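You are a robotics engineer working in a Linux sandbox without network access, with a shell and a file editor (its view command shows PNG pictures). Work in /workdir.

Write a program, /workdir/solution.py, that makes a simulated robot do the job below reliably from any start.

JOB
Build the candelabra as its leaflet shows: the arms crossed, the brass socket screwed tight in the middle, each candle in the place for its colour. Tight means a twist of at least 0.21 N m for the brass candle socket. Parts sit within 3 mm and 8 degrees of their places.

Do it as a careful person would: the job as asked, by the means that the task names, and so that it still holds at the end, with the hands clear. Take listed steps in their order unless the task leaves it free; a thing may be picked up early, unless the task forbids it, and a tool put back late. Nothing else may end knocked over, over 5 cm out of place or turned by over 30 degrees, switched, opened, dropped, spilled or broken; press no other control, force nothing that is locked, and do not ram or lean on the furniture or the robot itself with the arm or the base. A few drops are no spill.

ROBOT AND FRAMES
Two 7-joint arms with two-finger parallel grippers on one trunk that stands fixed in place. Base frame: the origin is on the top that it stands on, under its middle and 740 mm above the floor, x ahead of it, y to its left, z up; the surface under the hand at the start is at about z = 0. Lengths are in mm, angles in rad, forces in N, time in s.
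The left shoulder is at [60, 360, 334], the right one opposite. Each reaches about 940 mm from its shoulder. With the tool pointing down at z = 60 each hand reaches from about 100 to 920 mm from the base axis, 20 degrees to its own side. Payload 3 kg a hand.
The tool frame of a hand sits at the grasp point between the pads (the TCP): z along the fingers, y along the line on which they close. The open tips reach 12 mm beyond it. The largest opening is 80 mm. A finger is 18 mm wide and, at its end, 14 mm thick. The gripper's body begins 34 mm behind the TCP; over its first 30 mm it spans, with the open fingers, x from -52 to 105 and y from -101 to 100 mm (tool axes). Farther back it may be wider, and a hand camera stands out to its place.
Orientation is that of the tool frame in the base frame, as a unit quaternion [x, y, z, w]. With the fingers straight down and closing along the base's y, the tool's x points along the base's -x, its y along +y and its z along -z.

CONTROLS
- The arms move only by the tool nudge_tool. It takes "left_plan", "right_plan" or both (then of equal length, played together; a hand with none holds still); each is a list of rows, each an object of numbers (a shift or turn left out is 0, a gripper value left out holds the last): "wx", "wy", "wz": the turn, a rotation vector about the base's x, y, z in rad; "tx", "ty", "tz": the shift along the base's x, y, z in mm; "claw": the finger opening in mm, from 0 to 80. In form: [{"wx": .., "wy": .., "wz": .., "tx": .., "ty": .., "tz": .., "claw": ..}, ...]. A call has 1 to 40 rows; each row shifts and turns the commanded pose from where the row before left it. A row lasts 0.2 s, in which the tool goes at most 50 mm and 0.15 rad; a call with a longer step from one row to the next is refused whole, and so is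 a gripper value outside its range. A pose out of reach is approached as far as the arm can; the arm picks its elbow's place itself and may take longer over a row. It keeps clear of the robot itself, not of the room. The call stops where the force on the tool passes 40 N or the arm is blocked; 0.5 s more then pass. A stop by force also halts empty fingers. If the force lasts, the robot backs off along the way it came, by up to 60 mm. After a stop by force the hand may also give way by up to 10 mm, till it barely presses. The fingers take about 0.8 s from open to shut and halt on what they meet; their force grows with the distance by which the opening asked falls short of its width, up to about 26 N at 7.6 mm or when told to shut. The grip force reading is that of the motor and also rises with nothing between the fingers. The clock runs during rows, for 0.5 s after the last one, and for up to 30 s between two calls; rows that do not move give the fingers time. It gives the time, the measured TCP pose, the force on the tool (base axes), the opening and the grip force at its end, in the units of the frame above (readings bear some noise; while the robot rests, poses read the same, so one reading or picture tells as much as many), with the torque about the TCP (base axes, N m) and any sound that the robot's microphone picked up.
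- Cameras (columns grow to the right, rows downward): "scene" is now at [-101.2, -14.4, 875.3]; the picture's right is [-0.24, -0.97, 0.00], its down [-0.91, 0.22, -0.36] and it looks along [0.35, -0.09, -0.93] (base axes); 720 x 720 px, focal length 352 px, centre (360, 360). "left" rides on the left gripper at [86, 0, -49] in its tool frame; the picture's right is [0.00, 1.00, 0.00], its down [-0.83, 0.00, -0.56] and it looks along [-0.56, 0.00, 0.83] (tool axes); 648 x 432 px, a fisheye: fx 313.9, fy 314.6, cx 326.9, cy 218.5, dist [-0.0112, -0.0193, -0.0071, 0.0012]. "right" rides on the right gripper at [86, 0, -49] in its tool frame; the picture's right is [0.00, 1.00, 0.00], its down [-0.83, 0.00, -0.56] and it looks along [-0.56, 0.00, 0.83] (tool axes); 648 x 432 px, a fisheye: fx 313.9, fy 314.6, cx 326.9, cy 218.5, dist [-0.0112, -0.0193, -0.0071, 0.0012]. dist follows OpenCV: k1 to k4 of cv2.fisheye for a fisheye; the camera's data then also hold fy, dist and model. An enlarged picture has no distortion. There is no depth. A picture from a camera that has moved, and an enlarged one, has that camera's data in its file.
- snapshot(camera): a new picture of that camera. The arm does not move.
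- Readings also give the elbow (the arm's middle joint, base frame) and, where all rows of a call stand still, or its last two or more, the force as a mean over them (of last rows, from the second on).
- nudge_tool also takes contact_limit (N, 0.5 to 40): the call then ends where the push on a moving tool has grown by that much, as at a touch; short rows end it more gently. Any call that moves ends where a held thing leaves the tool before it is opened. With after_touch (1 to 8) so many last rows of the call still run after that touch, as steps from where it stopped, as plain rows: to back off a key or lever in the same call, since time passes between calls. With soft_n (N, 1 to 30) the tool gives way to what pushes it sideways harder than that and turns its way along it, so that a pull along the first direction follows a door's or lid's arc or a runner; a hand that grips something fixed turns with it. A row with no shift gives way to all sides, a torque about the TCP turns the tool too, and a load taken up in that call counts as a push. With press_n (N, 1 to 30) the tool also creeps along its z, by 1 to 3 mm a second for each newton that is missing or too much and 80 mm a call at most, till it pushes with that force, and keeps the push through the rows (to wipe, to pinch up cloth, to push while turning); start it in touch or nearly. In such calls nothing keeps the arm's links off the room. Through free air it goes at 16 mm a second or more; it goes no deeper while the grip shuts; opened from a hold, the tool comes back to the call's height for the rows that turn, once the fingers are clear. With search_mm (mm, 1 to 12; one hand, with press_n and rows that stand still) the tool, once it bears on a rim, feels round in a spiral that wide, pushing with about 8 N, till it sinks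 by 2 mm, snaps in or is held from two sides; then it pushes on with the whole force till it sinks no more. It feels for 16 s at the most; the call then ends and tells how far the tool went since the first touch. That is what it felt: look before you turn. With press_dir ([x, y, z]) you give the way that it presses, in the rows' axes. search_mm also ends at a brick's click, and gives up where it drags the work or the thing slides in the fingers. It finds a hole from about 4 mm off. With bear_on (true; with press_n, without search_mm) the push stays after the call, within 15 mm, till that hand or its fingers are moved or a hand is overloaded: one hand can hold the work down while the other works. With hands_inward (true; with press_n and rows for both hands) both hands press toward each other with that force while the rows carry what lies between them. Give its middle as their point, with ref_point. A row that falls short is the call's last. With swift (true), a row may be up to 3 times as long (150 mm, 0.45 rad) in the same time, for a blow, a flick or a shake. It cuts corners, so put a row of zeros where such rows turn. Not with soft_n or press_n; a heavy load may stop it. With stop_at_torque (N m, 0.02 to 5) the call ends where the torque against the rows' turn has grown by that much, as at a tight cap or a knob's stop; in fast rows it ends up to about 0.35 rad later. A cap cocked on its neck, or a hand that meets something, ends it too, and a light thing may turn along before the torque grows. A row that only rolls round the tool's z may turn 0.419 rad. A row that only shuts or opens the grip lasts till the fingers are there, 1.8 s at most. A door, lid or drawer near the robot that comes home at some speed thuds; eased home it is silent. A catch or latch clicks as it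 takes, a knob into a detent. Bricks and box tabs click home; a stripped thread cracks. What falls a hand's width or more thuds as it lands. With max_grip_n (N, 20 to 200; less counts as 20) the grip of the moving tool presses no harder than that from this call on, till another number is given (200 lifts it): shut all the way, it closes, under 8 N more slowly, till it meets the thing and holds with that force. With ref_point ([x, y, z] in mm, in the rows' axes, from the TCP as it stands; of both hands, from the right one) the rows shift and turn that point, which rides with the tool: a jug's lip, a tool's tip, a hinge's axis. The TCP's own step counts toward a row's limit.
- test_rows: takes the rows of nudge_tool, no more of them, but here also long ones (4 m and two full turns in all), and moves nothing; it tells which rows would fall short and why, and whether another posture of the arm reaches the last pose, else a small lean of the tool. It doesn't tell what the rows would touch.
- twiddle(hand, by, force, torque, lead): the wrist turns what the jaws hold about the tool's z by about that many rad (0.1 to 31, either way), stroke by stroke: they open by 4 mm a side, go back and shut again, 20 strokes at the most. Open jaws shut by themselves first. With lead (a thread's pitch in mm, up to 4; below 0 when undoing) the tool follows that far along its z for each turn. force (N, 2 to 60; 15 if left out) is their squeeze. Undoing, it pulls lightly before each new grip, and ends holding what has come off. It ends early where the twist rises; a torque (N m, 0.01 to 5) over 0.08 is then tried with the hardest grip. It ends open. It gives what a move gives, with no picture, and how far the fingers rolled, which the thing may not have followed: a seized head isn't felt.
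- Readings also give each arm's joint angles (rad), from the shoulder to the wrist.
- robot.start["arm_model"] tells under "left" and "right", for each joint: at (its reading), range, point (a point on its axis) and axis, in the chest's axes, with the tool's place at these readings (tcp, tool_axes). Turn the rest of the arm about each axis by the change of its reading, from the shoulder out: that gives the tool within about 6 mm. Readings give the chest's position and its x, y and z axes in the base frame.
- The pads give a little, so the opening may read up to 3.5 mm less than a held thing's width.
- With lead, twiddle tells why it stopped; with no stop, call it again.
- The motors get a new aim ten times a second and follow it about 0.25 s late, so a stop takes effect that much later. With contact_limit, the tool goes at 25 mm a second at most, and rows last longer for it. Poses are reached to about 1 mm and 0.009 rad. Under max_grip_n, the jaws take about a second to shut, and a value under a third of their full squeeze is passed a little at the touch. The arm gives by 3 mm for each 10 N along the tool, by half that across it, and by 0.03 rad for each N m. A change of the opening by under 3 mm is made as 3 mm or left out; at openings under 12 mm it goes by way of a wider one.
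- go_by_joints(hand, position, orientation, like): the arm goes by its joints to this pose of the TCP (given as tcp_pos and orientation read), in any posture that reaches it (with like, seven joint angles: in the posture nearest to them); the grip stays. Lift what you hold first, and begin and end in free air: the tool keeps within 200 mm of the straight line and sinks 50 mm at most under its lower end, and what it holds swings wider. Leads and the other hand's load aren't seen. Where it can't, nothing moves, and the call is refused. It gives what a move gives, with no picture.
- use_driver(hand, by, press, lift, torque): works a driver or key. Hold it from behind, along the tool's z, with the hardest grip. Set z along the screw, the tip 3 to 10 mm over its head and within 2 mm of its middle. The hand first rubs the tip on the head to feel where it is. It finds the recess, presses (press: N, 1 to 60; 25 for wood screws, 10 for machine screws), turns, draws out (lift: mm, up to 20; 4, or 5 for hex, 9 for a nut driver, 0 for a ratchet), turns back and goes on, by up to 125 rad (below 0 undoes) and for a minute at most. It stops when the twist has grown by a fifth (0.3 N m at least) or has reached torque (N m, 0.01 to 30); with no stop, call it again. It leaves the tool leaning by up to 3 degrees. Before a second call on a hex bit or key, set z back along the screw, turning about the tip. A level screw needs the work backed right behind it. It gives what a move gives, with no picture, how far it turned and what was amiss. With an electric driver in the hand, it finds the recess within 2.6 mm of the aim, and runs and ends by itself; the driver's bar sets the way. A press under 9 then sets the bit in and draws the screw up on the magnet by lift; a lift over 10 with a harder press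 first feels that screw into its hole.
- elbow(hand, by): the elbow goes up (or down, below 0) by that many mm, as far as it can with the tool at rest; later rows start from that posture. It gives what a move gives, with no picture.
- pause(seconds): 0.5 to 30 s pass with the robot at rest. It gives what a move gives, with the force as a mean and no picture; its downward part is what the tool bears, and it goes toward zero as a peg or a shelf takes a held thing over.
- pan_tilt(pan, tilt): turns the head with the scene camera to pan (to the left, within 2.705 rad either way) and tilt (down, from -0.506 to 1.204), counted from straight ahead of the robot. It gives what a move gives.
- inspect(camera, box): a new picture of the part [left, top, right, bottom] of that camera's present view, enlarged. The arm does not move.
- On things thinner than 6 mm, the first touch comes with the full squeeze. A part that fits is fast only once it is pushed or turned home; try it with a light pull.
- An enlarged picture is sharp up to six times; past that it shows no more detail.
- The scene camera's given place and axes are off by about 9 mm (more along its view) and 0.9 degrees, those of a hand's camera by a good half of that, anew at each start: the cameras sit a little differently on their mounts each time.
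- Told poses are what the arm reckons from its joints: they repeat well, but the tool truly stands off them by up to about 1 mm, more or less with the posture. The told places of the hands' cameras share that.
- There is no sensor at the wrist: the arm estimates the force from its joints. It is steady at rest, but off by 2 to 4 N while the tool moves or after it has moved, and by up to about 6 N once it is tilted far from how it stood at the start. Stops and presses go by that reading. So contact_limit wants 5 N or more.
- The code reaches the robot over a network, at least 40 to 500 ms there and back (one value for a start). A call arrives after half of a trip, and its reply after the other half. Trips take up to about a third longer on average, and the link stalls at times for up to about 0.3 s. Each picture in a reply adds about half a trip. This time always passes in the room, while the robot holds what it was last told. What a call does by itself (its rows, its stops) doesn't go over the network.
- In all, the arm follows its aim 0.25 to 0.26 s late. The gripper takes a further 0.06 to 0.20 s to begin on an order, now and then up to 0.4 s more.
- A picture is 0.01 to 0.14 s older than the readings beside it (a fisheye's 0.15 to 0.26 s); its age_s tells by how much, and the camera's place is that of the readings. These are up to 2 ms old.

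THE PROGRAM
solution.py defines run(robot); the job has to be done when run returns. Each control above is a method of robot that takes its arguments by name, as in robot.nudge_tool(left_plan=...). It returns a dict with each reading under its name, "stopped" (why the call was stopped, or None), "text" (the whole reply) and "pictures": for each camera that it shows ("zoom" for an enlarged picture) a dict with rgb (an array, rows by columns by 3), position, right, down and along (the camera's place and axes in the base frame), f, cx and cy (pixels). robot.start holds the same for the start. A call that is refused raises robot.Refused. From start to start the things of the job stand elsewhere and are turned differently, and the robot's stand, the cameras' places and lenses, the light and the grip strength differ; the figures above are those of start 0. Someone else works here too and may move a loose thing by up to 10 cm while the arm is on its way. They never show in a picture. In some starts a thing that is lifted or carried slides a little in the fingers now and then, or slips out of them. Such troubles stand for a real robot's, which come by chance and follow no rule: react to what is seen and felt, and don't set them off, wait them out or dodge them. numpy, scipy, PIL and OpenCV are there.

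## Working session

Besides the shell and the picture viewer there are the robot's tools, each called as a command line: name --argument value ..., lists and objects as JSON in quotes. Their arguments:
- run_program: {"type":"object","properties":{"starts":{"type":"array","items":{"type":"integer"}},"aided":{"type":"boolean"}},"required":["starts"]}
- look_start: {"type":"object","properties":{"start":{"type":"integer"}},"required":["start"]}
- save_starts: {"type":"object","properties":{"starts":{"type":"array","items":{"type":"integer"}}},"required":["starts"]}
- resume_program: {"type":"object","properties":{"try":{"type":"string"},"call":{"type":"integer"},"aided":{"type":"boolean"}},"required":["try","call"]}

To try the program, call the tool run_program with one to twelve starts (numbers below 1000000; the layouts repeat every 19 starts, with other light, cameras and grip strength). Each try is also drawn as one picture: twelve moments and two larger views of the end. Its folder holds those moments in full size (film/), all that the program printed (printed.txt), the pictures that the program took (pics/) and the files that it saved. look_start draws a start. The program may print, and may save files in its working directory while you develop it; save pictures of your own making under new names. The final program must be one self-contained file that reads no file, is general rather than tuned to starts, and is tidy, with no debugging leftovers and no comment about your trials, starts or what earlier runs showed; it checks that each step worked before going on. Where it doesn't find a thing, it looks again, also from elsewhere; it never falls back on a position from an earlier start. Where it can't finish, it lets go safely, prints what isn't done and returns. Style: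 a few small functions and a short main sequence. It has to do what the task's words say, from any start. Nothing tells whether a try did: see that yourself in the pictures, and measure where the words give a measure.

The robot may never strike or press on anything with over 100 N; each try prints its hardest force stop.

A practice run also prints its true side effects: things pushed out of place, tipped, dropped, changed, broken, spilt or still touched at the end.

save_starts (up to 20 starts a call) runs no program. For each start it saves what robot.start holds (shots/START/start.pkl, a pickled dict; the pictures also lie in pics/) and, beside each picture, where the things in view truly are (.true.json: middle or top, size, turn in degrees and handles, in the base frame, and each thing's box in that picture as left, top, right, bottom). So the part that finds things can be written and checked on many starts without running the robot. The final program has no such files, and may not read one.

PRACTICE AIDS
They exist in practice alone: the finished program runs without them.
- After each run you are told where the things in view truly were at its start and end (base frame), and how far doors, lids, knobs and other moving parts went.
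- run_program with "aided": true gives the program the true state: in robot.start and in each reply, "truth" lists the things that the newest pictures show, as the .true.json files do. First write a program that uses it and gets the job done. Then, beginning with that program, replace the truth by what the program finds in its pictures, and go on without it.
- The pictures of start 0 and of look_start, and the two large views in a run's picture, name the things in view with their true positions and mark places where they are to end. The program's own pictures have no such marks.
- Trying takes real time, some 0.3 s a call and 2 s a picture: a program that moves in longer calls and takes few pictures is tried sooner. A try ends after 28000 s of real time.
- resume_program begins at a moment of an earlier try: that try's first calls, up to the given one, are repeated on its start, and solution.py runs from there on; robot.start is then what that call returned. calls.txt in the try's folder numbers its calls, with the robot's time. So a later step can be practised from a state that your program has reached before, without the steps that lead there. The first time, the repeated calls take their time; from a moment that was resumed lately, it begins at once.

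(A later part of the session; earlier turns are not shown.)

```bash
cd /workdir; cat src/d_arms.py src/e_hand.py
```

```text
# ---------------------------------------------------------------- the arms and the room they need

SIDES = {'right': -1, 'left': 1}
LOWEST = np.array([-2.862, -1.728, -2.862, 0.105, -2.862, -0.576, -3.648])
HIGHEST = np.array([2.862, 1.728, 2.862, 3.037, 2.862, 3.124, 2.077])
PARKED = np.array([-0.95, -0.5, 0, 2.35, 0, 0.3, 0])
SHOULDER, UPPER_ARM, FOREARM, WRIST = np.array([(60, -360, 334), (82.5, 0, 316), (-82.5, 0, 384), (-88, 0, 207)])


def chain(start, end, radius, count):
    """Balls in a row. Bodies are given as balls: x, y, z and radius."""
    return np.c_[np.linspace(start, end, count), np.full(count, radius)]


def placed(frame, balls):
    centres = balls[:, :3] @ np.swapaxes(frame[..., :3, :3], -1, -2) + frame[..., None, :3, 3]
    return np.concatenate([centres, np.broadcast_to(balls[:, 3:], centres.shape[:-1] + (1,))], -1)


def clearance(balls, obstacles):
    """The least gap to the obstacles, for one body or for each of many."""
    flat = balls.reshape(-1, 4)
    gaps = (cdist(flat[:, :3], obstacles[:, :3]) - obstacles[:, 3]).min(1) - flat[:, 3]
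    return gaps.reshape(balls.shape[:-1]).min(-1)


FAR = 1e7
TABLE = np.array([(300, 0, -FAR, FAR)])
TRUNK = np.vstack([chain((0, 0, 20), (0, 0, 800), 42, 22), [(40, 0, 80, 42)]]
                  + [chain((60, y, 30), (60, y, 250), 76, 6) for y in (-360, 360)]
                  + [chain((-20, y - 30, 40), (-20, y + 30, 40), 85, 2) for y in (-360, 360)]
                  + [chain((85, y - 35, -15), (85, y + 35, -15), 50, 3) for y in (-360, 360)])
COLUMNS = {side: chain((60, 360 * sign, 30), (60, 360 * sign, 334), 76, 7) for side, sign in SIDES.items()}
PALM = np.vstack([chain((0, -87, -51), (0, 87, -51), 17, 13), chain((0, -78, -82), (0, 78, -82), 28, 7),
                  [(94, 0, -65, 21), (60, 0, -84, 14), (0, 60, -140, 32), (0, -60, -140, 32)],
                  chain((-42, -7, -56), (-42, 7, -56), 13, 2), [(-38, 0, -76, 20)],
                  chain((0, 0, -140), (0, 0, -215), 48, 3)])


def fingers(gap):
    return np.array([(0, side * (gap / 2 + out), z, radius) for side in (-1, 1)
                     for out, z, radius in ((7, 5, 10), (8, -7, 11), (16, -24, 13))])


def pointing(heading, tilt=0.0):
    """Tool axes: the camera looks toward the heading, and the fingers lean that way by the tilt."""
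    return about(2, heading) @ about(1, -tilt) @ np.diag([-1, 1, -1])


def forward(side, q):
    """The tool's pose and the arm's balls for one set of joint angles or for many."""
    mirror = np.array([1, -SIDES[side], 1])
    turns = list(accumulate((about(axis, q[..., n]) for n, axis in enumerate((2, 1, 2, 1, 2, 1, 2))), np.matmul))
    elbow = SHOULDER + turns[2] @ UPPER_ARM
    wrist = elbow + turns[3] @ FOREARM
    tool = np.zeros(q.shape[:-1] + (4, 4)) + np.eye(4)
    tool[..., :3, :3], tool[..., :3, 3] = turns[6] * np.outer(mirror, mirror), (wrist + turns[5] @ WRIST) * mirror
    links = [(elbow, 95), (wrist, 60), (wrist + 75 * turns[5][..., 1], 50), (wrist - 75 * turns[5][..., 1], 50)]
    links += [(wrist + turns[3] @ (0, 0, -back), 72) for back in (110, 200, 290)]
    links += [(SHOULDER + turns[2] @ (0, 0, up), 85) for up in (110, 220)]
    return tool, np.stack([np.insert(centre * mirror, 3, radius, -1) for centre, radius in links], -2)


def inverse(side, tool):
    """All joint angles that reach a tool pose, in fine steps of the last joint."""
    mirror = np.array([1, -SIDES[side], 1])
    q7 = np.arange(LOWEST[6], HIGHEST[6], 0.02)
    hand = tool[:3, :3] * np.outer(mirror, mirror) @ about(2, -q7)
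    span = tool[:3, 3] * mirror - hand @ WRIST - SHOULDER
    upper, fore = norm(UPPER_ARM), norm(FOREARM)
    with np.errstate(invalid='ignore'):
        q4 = np.arccos(((span ** 2).sum(1) - upper ** 2 - fore ** 2) / (2 * upper * fore))
        q4 += np.arctan2(UPPER_ARM[0], UPPER_ARM[2]) - np.arctan2(FOREARM[0], FOREARM[2])
        in_forearm, in_hand = about(1, -q4) @ UPPER_ARM + FOREARM, np.einsum('nji,nj->ni', hand, span)
        roll = np.arcsin(-in_hand[:, 1] / in_forearm[:, 0])
    found = []
    for q5, sign in product((roll, np.pi - roll), (1, -1)):
        q6 = np.arctan2(in_forearm[:, 0] * np.cos(q5), in_forearm[:, 2]) - np.arctan2(in_hand[:, 0], in_hand[:, 2])
        arm = hand @ about(1, -q6) @ about(2, -q5) @ about(1, -q4)
        found.append(np.c_[np.arctan2(sign * arm[:, 1, 2], sign * arm[:, 0, 2]), sign * np.arccos(np.clip(arm[:, 2, 2], -1, 1)),
                           np.arctan2(sign * arm[:, 2, 1], -sign * arm[:, 2, 0]), q4, q5, q6, q7])
    q = (np.vstack(found) - LOWEST) % (2 * np.pi) + LOWEST
    return q[((q > LOWEST + 0.04) & (q < HIGHEST - 0.04)).all(1)]


def own_room(side, tool, arm):
    """How far the wrist and the palm stay outside the margins that the robot keeps around its bases."""
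    palm = clearance(placed(tool, PALM), np.vstack(list(COLUMNS.values())))
    return np.minimum(clearance(arm[..., 1:2, :], COLUMNS[side]) - 94, palm - 28)


def posture(side, tool, obstacles, near=None):
    """The easiest clear joint angles for a tool pose, with their strain; infinite strain if there are none."""
    q = inverse(side, tool)[::2]
    if len(q):
        arm = forward(side, q)[1]
        room = own_room(side, tool, arm)
        strain = 5 * np.maximum(0.35 - np.minimum(q - LOWEST, HIGHEST - q), 0).sum(1) + 0.1 * np.maximum(20 - room, 0)
        strain += 0.4 * abs(q[:, [2, 4]]).sum(1) + 0.1 * abs(q[:, 6]) + 3 * np.maximum(1 - q[:, 3], 0)
        order = np.argsort(strain if near is None else strain + 2 * abs(q - near).sum(1))
        few = order[((room > -15) & (arm[:, 0, 2] > 330))[order]][:24:2]
        for n in few[clearance(arm[few], obstacles) > 8] if len(few) else ():
            return q[n], strain[n]
    return None, np.inf


def route(side, start, goal, obstacles, load, chance):
    """The quickest clear way between two postures, as postures between which the joints go straight."""
    def room(q):
        tool, arm = forward(side, q)
        body = np.concatenate([arm, placed(tool, np.vstack([PALM, load]))], -2)
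        return np.minimum(clearance(body, obstacles), own_room(side, tool, arm) + 10)

    stops = [start, goal] + [np.array([swing, 0, 0, 2.0, 0, 1.15, roll]) for swing in (-0.9, 0, 0.9) for roll in (-2, 0)]
    for q in (start, goal):
        tool = forward(side, q)[0]
        for lift in (50, 110, 180, 280):
            q = posture(side, raised(tool, lift), obstacles, q)[0]
            if q is None:
                break
            stops.append(q)
    detours = np.clip(chance.choice(stops, 60) + chance.normal(0, 0.4, (60, 7)), LOWEST + 0.2, HIGHEST - 0.2)
    stops = stops[:2] + [q for q in stops[2:] if room(q) > 8]
    usual, stops = len(stops), np.vstack([stops, detours[room(detours) > 25]])
    need = np.minimum(room(stops) - 3, 20)
    toll = np.where(np.arange(len(stops)) < usual, 0.3, 1.5)
    lengths = cdist(stops, stops, 'chebyshev') + toll + toll[:, None]
    while True:
        before, way = dijkstra(lengths, indices=0, return_predecessors=True)[1], [1]
        while way[0] > 0:
            way.insert(0, before[way[0]])
        if way[0] < 0:
            raise Setback('no clear way for the %s arm' % side)
        for a, b in zip(way, way[1:]):
            if room(np.linspace(stops[a], stops[b], int(lengths[a, b] / 0.07))).min() < min(need[a], need[b]):
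                lengths[a, b] = lengths[b, a] = 0
                break
        else:
            return stops[way]
# ---------------------------------------------------------------- a hand

def row(step):
    return dict(zip(('tx', 'ty', 'tz', 'wx', 'wy', 'wz'), map(float, step)))


class Hand:
    """One arm with its gripper and its camera."""

    def __init__(self, robot, side):
        self.robot, self.side = robot, side
        self.shoulder = SHOULDER * (1, -SIDES[side], 1)
        self.read(robot.start)
        self.aim, self.hover = self.tool, 0
        self.lens = robot.start['pictures'][side]
        self.camera = inv(self.tool) @ View(self.lens, np.eye(4)).told
        self.mount = np.eye(4)
        self.part = self.hold = None
        self.verdicts = {}

    def read(self, reply):
        at, turned, self.joints, self.force, self.torque, self.gap = (
            np.array(reply['%s_%s' % (self.side, name)]) for name in
            ('tcp_pos', 'orientation', 'joint angles', 'ft_force', 'wrist_torque', 'finger_gap'))
        self.tool = pose(at, Rotation.from_quat(turned).as_matrix())

    def call(self, control, **arguments):
        try:
            reply = getattr(self.robot, control)(**arguments)
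        except self.robot.Refused as refusal:
            raise Refusal('%s was refused: %s' % (control, refusal))
        self.read(reply)
        reply['stopped'] = reply['stopped'] or 'out of reach' in reply['text']
        if reply['stopped']:
            self.aim = self.tool
        if self.part and self.gap < self.part.kind.width - 9:
            name, self.part = self.part.kind.name, None
            raise Setback('the %s slipped out of the fingers' % name)
        return reply

    def nudge(self, rows, **options):
        return self.call('nudge_tool', **{self.side + '_plan': rows}, **options)['stopped']

    def follow(self, poses, step=25, rest=0, **options):
        """Goes straight from pose to pose, step mm a row. Tells whether it came through without a stop."""
        rows = []
        for goal in poses:
            way, self.aim = difference(self.aim, goal), goal
            count = int(min(max(norm(way[:3]) / step, norm(way[3:]) / 0.12) + 1, 36))
            rows += [row(way / count)] * count
        rows += [{'tx': 0}] * rest
        return not any(self.nudge(rows[n:n + 40], **options) for n in range(0, len(rows), 40))

    def glide(self, goal, step=25, rest=0, **options):
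        return self.follow([goal], step, rest, **options)

    def lift(self):
        """Goes straight up to the height from which the hand came down."""
        self.glide(raised(self.aim, max(self.hover - self.aim[2, 3], 0)), 15)
        self.hover = 0

    def swing(self, start, end, goal=None):
        """Goes by the joints, in stages so short that the tool keeps near the straight line."""
        poses = forward(self.side, np.linspace(start, end, 15))[0]
        path, goal = poses[:, :3, 3], poses[-1] if goal is None else goal
        if norm(path - np.linspace(path[0], path[-1], 15), axis=1).max() > 150 or path[:, 2].min() < path[[0, -1], 2].min() - 35:
            self.swing(start, (start + end) / 2)
            return self.swing((start + end) / 2, end, goal)
        try:
            through = not self.call('go_by_joints', hand=self.side, position=goal[:3, 3].tolist(), like=end.tolist(),
                                    orientation=Rotation.from_matrix(goal[:3, :3]).as_quat().tolist())['stopped']
        except Refusal:
            through = self.follow([*poses[2:-1:2], goal], 35)
        if not through or norm(self.tool - goal) > 10:
            self.aim = self.tool
            raise Setback('the %s arm did not get through' % self.side)
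        self.aim = goal

    def reaches(self, tool):
        """Asks the robot whether any posture of this arm reaches a pose."""
        if label(tool) not in self.verdicts:
            reply = self.robot.test_rows(**{self.side + '_plan': [row(difference(self.aim, tool))]})
            self.verdicts[label(tool)] = 'no clear posture' not in reply['text']
        return self.verdicts[label(tool)]

    def jaws(self, opening, **options):
        self.nudge([{'claw': float(np.clip(opening, 0, 80))}], **options)

    def rest(self, seconds=0.5):
        self.call('pause', seconds=seconds)

    def overview(self):
        return View(self.robot.snapshot(camera=self.side)['pictures'][self.side], self.mount)

    def look(self, point, radius):
        """An enlarged view of the ball around a point."""
        lens = View(self.lens, self.mount)
        local = carry(lens.frame @ inv(self.tool @ self.camera @ self.mount), point)
        half = np.clip(radius * lens.pixels_per_mm(local), 54, 200)
        x, y = np.clip(lens.project(local), half, np.array(lens.rgb.shape[1::-1]) - half)
        reply = self.robot.inspect(camera=self.side, box=[int(x - half), int(y - half), int(x + half), int(y + half)])
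        return View(reply['pictures']['zoom'], self.mount)

    def load(self):
        """The fingers and what they hold, as balls in the tool frame."""
        return np.vstack([fingers(self.gap)] + ([placed(self.hold, self.part.kind.balls)] if self.part else []))

    def body(self, joints=None):
        tool, arm = forward(self.side, self.joints if joints is None else joints)
        return np.vstack([arm, np.r_[self.shoulder, 125], placed(tool, np.vstack([PALM, self.load()]))])

    def heading_to(self, point):
        return np.arctan2(*(point - self.shoulder)[1::-1])

    def parked(self):
        return norm(self.tool - forward(self.side, PARKED)[0]) < 15
```

```bash
cd /workdir; cat src/f_parts.py src/g_cell.py
```

```text
# ---------------------------------------------------------------- the parts and the leaflet's steps

@dataclass(eq=False)
class Kind:
    name: str
    shape: object
    balls: np.ndarray
    height: float
    width: float        # between the fingers
    grip: float         # height on the part of the pads' middle
    tint: tuple         # shares of red, green and blue
    keyed: bool = False


@dataclass(eq=False)
class Part:
    kind: Kind
    frame: np.ndarray
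    seat: object = None

    def balls(self):
        return placed(self.frame, self.kind.balls)

    def lies(self):
        return lean_of(self.frame) > 0.6

    def middle(self):
        return carry(self.frame, (0, 0, self.kind.height / 2))


@dataclass(eq=False)
class Seat:
    """A part's place in the frame of the foot, and the peg or cup that takes it."""
    kind: Kind
    place: np.ndarray
    peg: object
    level: float        # height of the place over the peg's origin
    entry: float        # height of the peg's top over the place
    drop: float = 0.0   # how far the part has to slide by itself, since the peg would meet the palm
    arm: object = None  # the seat of the arm that carries this one


SILVER, BRASS, WOOD = (0.34, 0.33, 0.33), (0.44, 0.36, 0.2), (0.47, 0.29, 0.24)


def post(low, high, radius, count):
    return chain((0, 0, low), (0, 0, high), radius, count)


def arm_kind(name, reach):
    ends = [(x, 0, z, radius) for x in (-reach, reach) for z, radius in ((4, 13), (19, 6))]
    balls = np.vstack([chain((-reach, 0, 4), (reach, 0, 4), 7, reach // 6), ends, [(0, 0, 2, 14)]])
    return Kind(name, arm_shape(reach), balls, 9, 28, 11, SILVER, True)


def candle_kind(colour, tint):
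    return Kind(colour + ' candle', TAPER, post(8, 86, 11, 8), 90, 21, 67, tint)


FOOT = Kind('foot', Compound((BASE, 0), (STEM, 0)),
            np.vstack([post(35, 128, 6.5, 13), [(0, 0, 5, 26)], np.insert(ring(38, 0)[0][::6], 3, 19, 1)]), 134, 9, 106, SILVER, True)
LONG_BEAD = Kind('long bead', bead_shape(10.55, 12.95, 34), post(10, 24, 14, 3), 34, 26, 21, WOOD)
ROUND_BEAD = Kind('round bead', bead_shape(10.12, 16.41, 26), post(13, 13, 17, 1), 26, 33, 15, WOOD)
LONG_ARM, SHORT_ARM = arm_kind('long arm', 100), arm_kind('short arm', 68)
COLLAR = Kind('brass collar', RING, post(6, 6, 13.5, 1), 12, 24, 11, BRASS)
PAN = Kind('drip pan', DISH, np.insert(ring(15, 3)[0][::8], 3, 10, 1), 9, 46, 11, SILVER)
BRASS_SOCKET = Kind('brass socket', socket_shape(15, 11.85), post(10, 29, 17, 3), 40, 30, 26, BRASS)
SILVER_SOCKET = Kind('silver socket', socket_shape(13.75, 11.85), post(10, 29, 16, 3), 40, 27.5, 26, SILVER)
CANDLES = RED, CREAM, ORANGE = (candle_kind('red', (0.62, 0.16, 0.22)), candle_kind('cream', (0.37, 0.35, 0.28)),
                                candle_kind('orange', (0.6, 0.28, 0.12)))
RACK = Kind('rack', Block(230, 48, 0, 26), np.vstack([chain((-104, y, 13), (104, y, 13), 16, 13) for y in (-12, 12)]), 26, 48, 13, (0.42, 0.32, 0.26), True)


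def leaflet_steps():
    """The seats in the leaflet's order. The long arm lies along x and the short one along y."""
    steps, z, palm = [], 29.9, 33
    for kind in (LONG_BEAD, LONG_ARM, ROUND_BEAD, SHORT_ARM, COLLAR, PAN, BRASS_SOCKET):
        place = upright((0, 0, z), np.pi / 2 * (kind is SHORT_ARM))
        steps.append(Seat(kind, place, FOOT.shape, z, FOOT.height - z, max(FOOT.height - z - kind.grip - palm, 0)))
        z += 3 if kind is PAN else kind.height
    ends = [(arm, arm.place @ pose((x, 0, 0))) for arm, reach in ((steps[1], 100), (steps[3], 68)) for x in (reach, -reach)]
    steps += [Seat(PAN, raised(end, 9), ARM_END, 9, 16, arm=arm) for arm, end in ends]
    steps += [Seat(SILVER_SOCKET, raised(end, 12), Compound((DISH, 0), (PIN, 0)), 3, 13, arm=arm) for arm, end in ends]
    cups = [(RED, steps[6]), (CREAM, steps[-2]), (CREAM, steps[-1]), (ORANGE, steps[-4]), (ORANGE, steps[-3])]
    return steps + [Seat(kind, raised(cup.place, 18), cup.kind.shape, 18, 22, arm=cup.arm) for kind, cup in cups]


STEPS = leaflet_steps()
KINDS = list(dict.fromkeys([FOOT, RACK] + [seat.kind for seat in STEPS]))
# ---------------------------------------------------------------- planning moves

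HEADINGS = np.arange(24) * np.pi / 12
TILTS = (0, 0.25, 0.5, -0.25, -0.5, -0.7)
HOVER = 50
NOTHING = np.zeros((0, 4))


class Cell:
    """The two hands and what is known to stand on the table."""

    def __init__(self, robot):
        self.hands = [Hand(robot, side) for side in SIDES]
        self.room = np.vstack([TRUNK, chain((560, -760, 150), (560, 760, 150), 150, 28), (600 + FAR, 0, 0, FAR)])
        self.parts, self.handled = [], None
        self.chance = np.random.default_rng(0)
        self.setbacks, self.site_ready = 0, False

    @property
    def foot(self):
        return next((part for part in self.parts if part.kind is FOOT), None)

    def put_foot(self, frame):
        """Notes where the foot stands, with all that is seated on it."""
        change = upright(frame[:3, 3] * (1, 1, 0), yaw_of(frame)) @ inv(self.foot.frame)
        for part in self.built():
            part.frame = change @ part.frame

    def built(self):
        return [part for part in self.parts if part.seat or part.kind is FOOT]

    def seated(self, seat):
        return next((part for part in self.parts if part.seat is seat), None)

    def place(self, seat):
        """Where a seat is now. The arms have some play on the stem."""
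        arm = seat.arm and self.seated(seat.arm)
        return (arm.frame @ inv(seat.arm.place) if arm else self.foot.frame) @ seat.place

    def loose(self, kind):
        return [part for part in self.parts if part.kind is kind and not part.seat]

    def missing(self):
        needed = Counter([FOOT, RACK] + [seat.kind for seat in STEPS])
        return list((needed - Counter(part.kind for part in self.parts)).elements())

    def ready_first(self):
        return sorted(self.hands, key=Hand.parked)

    def other(self, hand):
        return self.hands[hand is self.hands[0]]

    def things(self, *without):
        """The balls of the room and of the parts on the table."""
        return np.vstack([self.room] + [part.balls() for part in self.parts if part not in without])

    def obstacles(self, hand, *without):
        """What stands in a hand's way while the other arm is parked."""
        return np.vstack([self.things(hand.part, *without), self.other(hand).body(PARKED)])


def travel(cell, hand, q, goal=None):
    """Takes an arm to a posture by a clear way."""
    obstacles = np.vstack([TABLE, cell.things(hand.part, cell.other(hand).part), cell.other(hand).body()])
    way = route(hand.side, hand.joints, q, obstacles, hand.load(), cell.chance)
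    for n in range(1, len(way)):
        hand.swing(way[n - 1], way[n], goal if n == len(way) - 1 else None)
    hand.hover = hand.aim[2, 3]


def park(cell, hand):
    if not hand.parked():
        travel(cell, hand, PARKED)


def visit(cell, hand, tool):
    """Takes a hand to a pose in free air, if it can get there."""
    obstacles = np.vstack([TABLE, cell.obstacles(hand)])
    q, strain = posture(hand.side, tool, obstacles, hand.joints)
    if strain > 3 or clearance(placed(tool, np.vstack([PALM, hand.load()])), obstacles) < 15:
        return False
    park(cell, cell.other(hand))
    if not hand.reaches(tool):
        return False
    travel(cell, hand, q, tool)
    hand.rest()
    return True


class Reach:
    """Rates tool poses that a hand comes down to from a hover, among given obstacles."""

    def __init__(self, cell, hand, obstacles, gap, hover, touched=TABLE):
        self.cell, self.hand, self.obstacles, self.hover = cell, hand, obstacles, hover
        self.body, self.touched, self.known = np.vstack([PALM, fingers(gap)]), touched, {}

    def __call__(self, tool):
        if label(tool) not in self.known:
            self.known[label(tool)] = self.rate(tool)
        return self.known[label(tool)]

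    def rate(self, tool):
        """The cost of a tool pose, and the posture for the hover."""
        side, way = self.hand.side, np.array([raised(tool, z) for z in np.linspace(0, self.hover, 4)])
        room = clearance(placed(way, self.body), self.obstacles).min()
        if min(room, clearance(placed(tool, PALM), self.touched)) < 3:
            return np.inf, None
        obstacles = np.vstack([TABLE, self.obstacles])
        low, low_strain = posture(side, tool, obstacles)
        high, high_strain = (None, np.inf) if low is None else posture(side, way[-1], obstacles, low)
        if high is None or abs(high - low).max() > 0.9:
            return np.inf, None
        cost = max(low_strain, high_strain) + 0.12 * max(25 - room, 0) + 1.2 * (np.pi - lean_of(tool))
        return cost + 0.05 * abs(high - self.hand.joints).max() + self.cell.setbacks * self.cell.chance.random(), high


def grasps(part, tilts):
    """Tool poses that hold a part by its sides, with the finger tips off the table."""
    kind, axis, rolls = part.kind, part.frame[:3, 2], [0]
    if kind is FOOT:
        headings = yaw_of(part.frame) + HEADINGS[::6]
    elif kind.keyed:
        headings = yaw_of(part.frame) + np.add.outer((0, np.pi), (-0.5, -0.25, 0, 0.25, 0.5)).ravel()
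    elif part.lies():
        headings, rolls = np.arctan2(axis[1], axis[0]) + HEADINGS[::12], (0, -0.25, 0.25)
    else:
        headings = HEADINGS
    for heading, tilt, roll in product(headings, tilts, rolls):
        pads = carry(part.frame, (0, 0, kind.grip))
        pads[2] = max(pads[2], 9 * (np.cos(tilt) + abs(np.sin(tilt))) + 1.8)
        yield pose(pads, pointing(heading) @ about(0, roll) @ about(1, -tilt)) @ pose((0, 0, -3 - 20 * abs(roll)))


def poses_of(kind, frame):
    """The poses in which a part fills the same place."""
    return [frame @ upright((0, 0, 0), yaw) for yaw in ((0, np.pi) if kind.keyed else HEADINGS)]


def seat_reach(cell, hand, seat):
    obstacles = cell.obstacles(hand)
    beside = obstacles[norm(obstacles[:, :2] - cell.place(seat)[:2, 3], axis=1) > 17]
    return Reach(cell, hand, beside, seat.kind.width + 12, seat.entry - seat.drop + 75)


def seat_cost(cell, hand, seat):
    reach = seat_reach(cell, hand, seat)
    return min(reach(tool)[0] for tool in grasps(Part(seat.kind, raised(cell.place(seat), seat.drop)), [0]))


@dataclass
class Move:
    cost: float
    hand: Hand
    part: Part
    grasp: np.ndarray       # the tool in the frame of the part
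    pick: np.ndarray        # posture over the part
    goal: np.ndarray        # the part's pose when it is let go
    put: np.ndarray         # posture over the goal

    def stops(self):
        ends = [(self.goal, self.put)] + ([] if self.hand.part else [(self.part.frame, self.pick)])
        return [tool for frame, q in ends for tool in (frame @ self.grasp, forward(self.hand.side, q)[0])]


def picks(cell, hand, part, tilts, extra=NOTHING):
    """The ways in which an empty hand can get hold of a part: cost, grasp and the posture over it."""
    obstacles = np.vstack([cell.obstacles(hand, part), extra])
    reach = Reach(cell, hand, obstacles, part.kind.width + 16, HOVER, np.vstack([TABLE, part.balls()]))
    rated = [(*reach(tool), inv(part.frame) @ tool) for tool in grasps(part, tilts)]
    return [(cost + 0.4 * hand.parked(), grasp, over) for cost, over, grasp in rated if over is not None]


def holds(cell, hand, part, tilts):
    """The picks of a part; while a part is held, only that hold."""
    if hand.part is part:
        return [(0, inv(hand.hold), hand.joints)]
    return [] if hand.part or cell.other(hand).part else picks(cell, hand, part, tilts)


def moves(part, ways, goals, put):
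    """The moves that join one of the ways to hold a part with one of its goals."""
    for (pick_cost, grasp, over_part), goal in product(ways, goals):
        put_cost, over_goal = put(goal @ grasp)
        if over_goal is not None:
            yield Move(pick_cost + put_cost + 0.15 * abs(over_goal - over_part).max(), put.hand, part, grasp, over_part, goal, over_goal)


def cheapest(cell, found):
    """The cheapest move that the robot says it can make, or None. The hand that it does not need is parked."""
    for move in sorted(found, key=lambda move: move.cost):
        park(cell, cell.other(move.hand))
        if all(map(move.hand.reaches, move.stops())):
            return move


def plan_seating(cell, seat):
    """The best way to take a part straight from above and seat it, or None."""
    goals = poses_of(seat.kind, raised(cell.place(seat), seat.drop))
    found = []
    for hand in cell.hands:
        put = seat_reach(cell, hand, seat)
        for part in cell.loose(seat.kind):
            if not part.lies():
                found += moves(part, holds(cell, hand, part, [0]), goals, put)
    return cheapest(cell, found)


def finished(foot, seats=STEPS):
    """The balls of the candelabra on a foot."""
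    return np.vstack([placed(foot, FOOT.balls)] + [placed(foot @ seat.place, seat.kind.balls) for seat in seats])


def hemmed_in(cell, part, hands):
    """Tells whether none of the hands could take a part straight from above once the candelabra has grown."""
    seats = STEPS[:max(n for n, seat in enumerate(STEPS) if seat.kind is part.kind)]
    ways = [way for hand in hands for way in picks(cell, hand, part, [0], finished(cell.foot.frame, seats))]
    return part.lies() or all(cost > 4 for cost, _, _ in ways)


def rehearse(cell, foot):
    """How hard it is to reach all seats, and the candles in the rack, with the foot in this pose."""
    trial, cost = copy(cell), 0
    trial.parts = [part for part in cell.parts if part.kind in (RACK, *CANDLES)]
    if clearance(finished(foot), trial.things()) < 12:
        return np.inf
    trial.parts.append(Part(FOOT, foot))
    if any(hemmed_in(trial, part, cell.hands) for kind in CANDLES for part in trial.loose(kind)):
        return np.inf
    for seat in STEPS:
        cost = max(cost, min(seat_cost(trial, hand, seat) for hand in cell.hands))
        trial.parts.append(Part(seat.kind, trial.place(seat), seat))
    return cost


def free_spots(cell, part, obstacles):
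    """A few places on the table with much room around them, the nearer the better."""
    spots = grid((200, 400), 20) + (370, 0)
    obstacles = obstacles[obstacles[:, 2] - obstacles[:, 3] < 250]
    gaps, way = cdist(spots, obstacles[:, :2]) - obstacles[:, 3], norm(spots - part.frame[:2, 3], axis=1)
    size = (norm(part.kind.balls[:, :2], axis=1) + part.kind.balls[:, 3]).max()
    tall = obstacles[:, 2] + obstacles[:, 3] > 55
    merit = np.minimum(gaps.min(1) - size, 40) + np.minimum(gaps[:, tall].min(1), 220 if part is cell.foot else 130) / 2
    merit -= 0.03 * way + 0.5 * np.maximum(300 - cdist(spots, [(60, 360), (60, -360)]).min(1), 0)
    for _ in range(12):
        best = merit.argmax()
        yield np.r_[spots[best], 0]
        merit[norm(spots - spots[best], axis=1) < 70] = -np.inf


def plan_setting_aside(cell, part, suits):
    """The best way to stand a part on a free spot that suits; failing that, to put it anywhere for another go."""
    kind = part.kind
    ways = {hand: holds(cell, hand, part, TILTS) for hand in cell.hands}
    obstacles = np.vstack([cell.things(*cell.built()) if part is cell.foot else cell.things(part)]
                          + [finished(cell.foot.frame, STEPS[:4])] * (part is not cell.foot))
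    spots = list(free_spots(cell, part, obstacles))
    standing, lying = pose(), pose((0, 0, kind.width / 2), about(1, np.pi / 2))
    for stance, choosy in [(standing, True), (standing, False)] + [(lying, False)] * part.lies():
        for spot in spots:
            goals = [upright(spot, yaw) @ stance for yaw in HEADINGS]
            goals = [goal for goal in goals if clearance(placed(goal, kind.balls), obstacles) > 8]
            if goals and (not choosy or suits(goals[0])):
                move = cheapest(cell, [move for hand in cell.hands for move in moves(
                    part, ways[hand], goals, Reach(cell, hand, cell.obstacles(hand, part), kind.width + 16, HOVER))])
                if move:
                    return move
    raise Setback('no way to move the ' + kind.name)
```

```bash
cd /workdir; cat src/h_work.py src/i_survey.py
```

```text
# ---------------------------------------------------------------- handling the parts

def measure(shape, frame, view, reach, slack, yaws=(0,), step=0.7):
    """Fits a shape near the frame where it is expected. Reach is how far to search along each axis."""
    frames = [pose(frame[:3, 3], about(2, yaw) @ frame[:3, :3]) for yaw in yaws]
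    return fit(shape, frames, view, grid(reach, step), slack, blur_mm=0.6 * step)


def locate(hand, part):
    """Looks closely at a part and corrects its pose."""
    kind = part.kind
    centre = carry(part.frame, (0, 0, max(kind.height - 30, kind.height / 2)))
    view = hand.look(centre, 42)
    turns = kind.keyed or abs(part.frame[2, 2]) < 0.8
    frame, seen = measure(kind.shape, part.frame, view, (13, 13, 0), (3, 3, 0.5, 0, 0, 0.1 * turns), (-0.08, 0, 0.08) if turns else (0,))
    if seen < 0.45:
        raise Setback('the %s is not where it was' % kind.name)
    part.frame = frame


def take(cell, move):
    hand, part = move.hand, move.part
    cell.handled = part
    if hand.part:
        return
    if abs(hand.gap - part.kind.width - 16) > 3:
        hand.jaws(part.kind.width + 16)
    travel(cell, hand, move.pick, raised(part.frame @ move.grasp, HOVER))
    hand.rest()
    locate(hand, part)
    tool = part.frame @ move.grasp
    if not (hand.glide(raised(tool, 22)) and hand.glide(tool, 5, contact_limit=10)):
        raise Setback('the fingers met something beside the ' + part.kind.name)
    hand.jaws(0)
    if abs(hand.gap + 1 - part.kind.width) > 3.5:
        hand.jaws(part.kind.width + 16)
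        raise Setback('the fingers missed the ' + part.kind.name)
    hand.part, hand.hold = part, inv(hand.tool) @ part.frame
    hand.glide(raised(tool, 45), 12)


def measure_hold(hand, view):
    """Finds how the held part sits in the fingers."""
    kind, tool = hand.part.kind, view.told @ inv(hand.camera)
    axes, pivot = tool[:3, :3], pose((0, 0, 3))
    frames = [tool @ pivot @ pose(axes=about(1, lean)) @ inv(pivot) @ hand.hold for lean in (0, -0.12, 0.12)]
    offsets = (grid((3, 1, 5), 0.7) + (0, 0, 2)) @ axes.T
    frame, seen = fit(kind.shape, frames, view, offsets, (2, 2, 2, 0.01, 0.05, 0.05 * kind.keyed), axes)
    if seen < 0.3:
        raise Setback('the %s does not sit well in the fingers' % kind.name)
    hand.hold = inv(tool) @ frame


def measure_peg(cell, hand, seat, goal):
    """Looks at the peg from two heights and at the held part. Gives the part's place."""
    peg, top = raised(cell.place(seat), -seat.level), carry(cell.place(seat), (0, 0, seat.entry))
    on_stem = seat.peg is FOOT.shape
    stack = np.vstack([NOTHING] + [part.balls() for part in cell.parts if part.seat and on_stem])
    hand.rest(0.8)
    far = hand.look(top - (0, 0, 75), 80) if on_stem else hand.look(top - (0, 0, 10), 40)
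    far.cover = np.vstack([stack, placed(hand.tool, hand.load())])
    slack = (2, 2, 0.6, 0.002, 0.002, 0.05 * on_stem)
    found, seen = measure(seat.peg, peg, far, (11, 11, 0), slack)
    if seen < 0.25:
        raise Setback('the place for the %s is not where it was' % seat.kind.name)
    shift = (found - peg)[:3, 3] * (1, 1, 0)
    hand.glide(shifted(raised(goal, seat.entry - seat.drop + 28), shift) @ inv(hand.hold), rest=3)
    measure_hold(hand, hand.look(carry(hand.tool @ hand.hold, (0, 0, hand.part.kind.height / 2)), 34))
    near = hand.look(top + shift - (0, 0, 8), 18 if on_stem else 28)
    near.cover = stack[stack[:, 2] < 105]
    found, seen = refine(seat.peg, found, [far, near], slack)
    tip = carry(found, (0, 0, seat.level + seat.entry))
    return upright(tip - (0, 0, seat.entry), yaw_of(goal) + difference(peg, found)[5])


def line_up(hand, tool):
    """Goes to a tool pose and takes out what the joints' friction leaves."""
    hand.glide(tool, 12, rest=1)
    for _ in range(3):
        miss = (tool - hand.tool)[:3, 3] * (1, 1, 0)
        if norm(miss) < 0.3:
            break
        hand.glide(shifted(hand.aim, miss), rest=1)


def let_go(hand):
    hand.jaws(hand.part.kind.width + 12)
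    hand.part.frame = hand.tool @ hand.hold
    hand.part = None


def lower(cell, hand, seat, goal):
    """Brings the held part down on its peg. Tells whether it went on."""
    place = measure_peg(cell, hand, seat, goal)
    if not seat.kind.keyed:
        place = upright(place[:3, 3], yaw_of(hand.tool @ hand.hold))
    line_up(hand, raised(place, seat.entry + 2.5) @ inv(hand.hold))
    hand.glide(raised(hand.aim, seat.drop - seat.entry - 2), 2.5, contact_limit=7)
    height = (hand.tool @ hand.hold - place)[2, 3]
    return height < (seat.entry - 3 if seat.kind is BRASS_SOCKET else seat.drop + 3)


def check_seat(cell, hand, part, seat):
    """Makes sure by a picture that a part sits in its seat."""
    kind, place = part.kind, cell.place(seat)
    view = hand.look(carry(place, (0, 0, max(kind.height - 30, kind.height / 2))), 75 if kind.keyed else 42)
    frame, seen = measure(kind.shape, place, view, (2, 2, 5), (0.5, 0.5, 3, 0.03, 0.03, 0.1 * kind.keyed),
                          np.linspace(-0.1, 0.1, 7) if kind.keyed else (0,))
    if seen < 0.25 or norm((frame - place)[:3, 3]) > 3 or lean_of(frame) > 0.1:
        raise Setback('the %s is not in its place' % kind.name)
    part.frame, part.seat = upright(place[:3, 3], yaw_of(frame)), seat


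def put_on(cell, move, seat):
    hand, part = move.hand, move.part
    travel(cell, hand, move.put, raised(move.goal @ move.grasp, seat.entry - seat.drop + 75))
    hover = hand.aim
    for _ in range(3):
        if lower(cell, hand, seat, move.goal):
            break
        hand.follow([raised(hand.aim, hover[2, 3] - hand.aim[2, 3]), hover], 15)
    else:
        raise Setback('the %s would not go on' % part.kind.name)
    if part.kind is BRASS_SOCKET:
        screw(cell, hand)
    else:
        let_go(hand)
    hand.glide(raised(hand.aim, seat.entry - seat.drop + 30), 15, rest=2)
    check_seat(cell, hand, part, seat)


def set_aside(cell, part):
    move = plan_setting_aside(cell, part)
    hand = move.hand
    take(cell, move)
    tool = move.goal @ move.grasp
    travel(cell, hand, move.put, raised(tool, HOVER))
    hand.glide(raised(tool, 12))
    hand.glide(raised(tool, -1), 2.5, contact_limit=6)
    let_go(hand)
    part.frame = move.goal
    hand.glide(raised(tool, HOVER), 15)
# ---------------------------------------------------------------- finding the things

def tints(view):
    rgb = cv2.GaussianBlur(view.rgb.astype(np.float32), (0, 0), 0.8) + 3
    return rgb / rgb.sum(2, keepdims=True)


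def bare_table(view):
    """Marks the pixels that have the tint of the table top."""
    pixels, tint = view.project(grid((130, 400, 0), 10) + (270, 0, 0)), tints(view)
    x, y = pixels[view.shows(pixels)].astype(int).T
    return norm(tint - np.median(tint[y, x], 0), axis=2) < 0.075


def tint_within(view, polygon):
    """The tint of what stands out from the table inside an outline."""
    inside = cv2.fillConvexPoly(np.zeros(view.rgb.shape[:2], np.uint8), polygon.astype(np.int32), 1) > 0
    thing = inside & ~bare_table(view)
    return np.median(tints(view)[thing if thing.sum() > 0.2 * inside.sum() else inside], 0)


def hull(pixels):
    return cv2.convexHull(pixels.astype(np.float32))[:, 0]


def outline(view, kind, frame):
    return hull(view.project(carry(frame, kind.shape.edges(carry(inv(frame), view.eye))[0])))


def box_centre(points):
    return (points.min(0) + points.max(0)) / 2


def paint(mask, view, balls, value):
    for ball in balls:
        radius = ball[3] * view.pixels_per_mm(ball[:3])
        cv2.circle(mask, tuple(map(int, view.project(ball[:3]))), int(radius + 1), value, -1)


def blobs(cell, hand, view):
    """Outlines of what stands on the table, well in view, and is not known yet."""
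    mask = (~bare_table(view)).astype(np.uint8)
    for part in cell.parts:
        paint(mask, view, part.balls() + (0, 0, 0, 3), 0)
    paint(mask, view, placed(view.told @ inv(hand.camera), np.vstack([hand.load(), PALM[:13]])) + (0, 0, 0, 2), 1)
    count, labels = cv2.connectedComponents(cv2.morphologyEx(mask, cv2.MORPH_CLOSE, np.ones((3, 3))))
    for label in range(1, count):
        pixels = np.argwhere(labels == label)[:, ::-1]
        points = view.on_level(hull(pixels), 15)
        steep = unit(view.eye - box_centre(points))[2] > 0.76
        if len(pixels) > 50 and view.shows(pixels).all() and steep and cdist(points, points).max() < 380:
            yield hull(pixels)


def stances(kind):
    """The poses about the origin in which a kind of part can rest on the table."""
    size = np.ptp(kind.balls[:, :3], axis=0).max() + kind.width
    yield [upright((0, 0, 0), yaw) for yaw in (np.arange(0, np.pi, 5 / size) if kind.keyed and kind is not FOOT else [0])]
    if not kind.keyed and kind is not PAN:
        lying = pose((-kind.height / 2, 0, kind.width / 2), about(1, np.pi / 2))
        yield [upright((0, 0, 0), yaw) @ lying for yaw in np.arange(0, 2 * np.pi, 9 / size)]


def guesses(view, blob, kind):
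    """The poses of a kind of part in which its outline is much like the blob."""
    rated, level, area = [], min(kind.height / 2, 30), cv2.contourArea(blob)
    middle = view.on_level(box_centre(blob), level)
    for frames in stances(kind):
        for frame in frames:
            frame = shifted(frame, middle * (1, 1, 0))
            shape = outline(view, kind, frame)
            if not 0.3 < area / cv2.contourArea(shape) < 3.5:
                break
            common = cv2.intersectConvexConvex(blob, shape + box_centre(blob) - box_centre(shape))[0]
            rated.append((common / (area + cv2.contourArea(shape) - common),
                          shifted(frame, middle - view.on_level(box_centre(shape), level))))
    best = max([likeness for likeness, _ in rated] + [0.5])
    return [frame for likeness, frame in rated if likeness > best - 0.15]


def identify(hand, overview, blob, kinds):
    """Enlarges a blob and tells which part it is, if any."""
    points, tint = overview.on_level(blob, 15), tint_within(overview, blob)
    size = cdist(points, points).max()
    view, best, part, reach = None, 0.33, None, 10 + 0.06 * size
    for kind in kinds:
        unlike = norm(tint - kind.tint)
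        frames = guesses(overview, blob, kind) if unlike < 0.13 else []
        if frames:
            view = view or hand.look(box_centre(points), size / 2 + 20)
            frame, seen = fit(kind.shape, frames, view, grid((reach, reach, 0), reach / 11), (3, 3, 4, 0, 0, 0.1), blur_mm=reach / 15)
            if seen - 2 * unlike > best:
                level = kind.width / 2 * (lean_of(frame) > 1)
                best, part = seen - 2 * unlike, Part(kind, pose(view.on_level(view.project(frame[:3, 3]), level), frame[:3, :3]))
    return part


def candles_in(hand, overview, rack):
    """Finds the candles in the rack's holes and tells them by the tints at their tops."""
    view = hand.look(carry(rack.frame, (0, 0, 50)), 135)
    for x in np.arange(-2, 3) * 46:
        frame, seen = measure(TAPER, rack.frame @ pose((x, 0, 5)), view, (2, 2, 0), (1, 1, 0.5, 0, 0, 0))
        tint = tint_within(overview, hull(overview.project(carry(frame, ring(7, 80)[0]))))
        kind = min(CANDLES, key=lambda kind: norm(tint - kind.tint))
        if seen > 0.2 and norm(tint - kind.tint) < 0.1:
            yield Part(kind, frame)


def scan(cell, hand, kinds):
    """Adds the parts of these kinds that the hand's camera shows and that are still missing."""
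    view = hand.overview()
    for blob in list(blobs(cell, hand, view)):
        found = identify(hand, view, blob, kinds)
        for part in [found, *candles_in(hand, view, found)] if found and found.kind is RACK else [found]:
            if part and part.kind in cell.missing():
                cell.parts.append(part)


def vantages(cell, hands, targets):
    """Takes the hands in turn to poses from which they look down on the targets."""
    for off, hand in product((0, 1.1, -1.1), hands):
        for target in targets(hand):
            camera = pose(axes=pointing(hand.heading_to(target) + off, -0.35)) @ hand.camera
            if visit(cell, hand, pose(target - 460 * camera[:3, 2], camera[:3, :3]) @ inv(hand.camera)):
                yield hand


def whole_table(hand):
    return np.array([(400, 200, 0), (330, 500, 0), (180, 130, 0)]) * (1, SIDES[hand.side], 1)


def survey(cell, kinds):
    """Looks over the table till no part of these kinds is missing."""
    stands = vantages(cell, cell.ready_first(), whole_table)
    while set(kinds) & set(cell.missing()):
        hand = next(stands, None)
        if hand is None:
            raise Setback('could not find: ' + ', '.join(kind.name for kind in cell.missing() if kind in kinds))
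        scan(cell, hand, kinds)


def find_leaflet(cell):
    """Finds the leaflet, which leans toward the wall, and makes both obstacles."""
    frames = [upright(at + (480, 0, 0), yaw) for at in grid((120, 480, 0), 60) for yaw in (-0.05, 0, 0.05)]
    for hand in vantages(cell, cell.hands, whole_table):
        view = hand.overview()
        shown = [frame for frame in frames if view.shows(view.project(carry(frame, LEAFLET.lines[0][:60]))).all()]
        frame, seen = fit(LEAFLET, shown or frames, view, grid((32, 32, 0), 4), (10, 10, 1, 0, 0.02, 0.05), blur_mm=3)
        if seen > 0.7:
            face = [(14, y, -8) + share * SLANT for y in np.linspace(-198, 198, 16) for share in np.linspace(0.05, 0.97, 12)]
            wall = (frame[0, 3] + 175 + FAR, 0, 0, FAR)
            cell.room = np.vstack([TRUNK, wall, placed(frame, np.insert(face, 3, 20, 1))])
            return
    raise Setback('could not find the leaflet')


def track_foot(cell):
    """Finds the foot anew near where it stood."""
    foot = cell.foot
    for hand in vantages(cell, cell.ready_first(), lambda hand: [foot.frame[:3, 3]]):
        frame, seen = measure(BASE, foot.frame, hand.look(foot.frame[:3, 3], 190), (115, 115, 0), (3, 3, 4, 0, 0, 0), step=2.2)
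        if seen > 0.3:
            return cell.put_foot(frame)
    raise Setback('could not find the foot')


def orient_foot(cell):
    """Measures how the foot is turned, by its square stem or by the arm on it."""
    foot, armed = cell.foot, cell.seated(STEPS[1])
    shape, place, radius = (LONG_ARM.shape, STEPS[1].place, 120) if armed else (STEM, np.eye(4), 18)
    top = max(part.balls()[:, 2].max() for part in cell.parts if part.seat or part is foot)
    for off, hand in product((0, 0.8, -0.8, 1.6, -1.6), cell.ready_first()):
        if visit(cell, hand, pose(foot.frame[:3, 3] + (0, 0, top + 55), pointing(hand.heading_to(foot.middle()) + off))):
            view = hand.look(carry(foot.frame, (0, 0, 70 if armed else 125)), radius)
            frame, seen = measure(shape, foot.frame @ place, view, (2.8, 2.8, 0), (1, 1, 0.5, 0, 0, 0.1),
                                  np.arange(-0.8, 0.8, 0.02 if armed else 0.1))
            if seen > 0.3:
                return cell.put_foot(frame)
    raise Setback('could not tell how the foot is turned')
```

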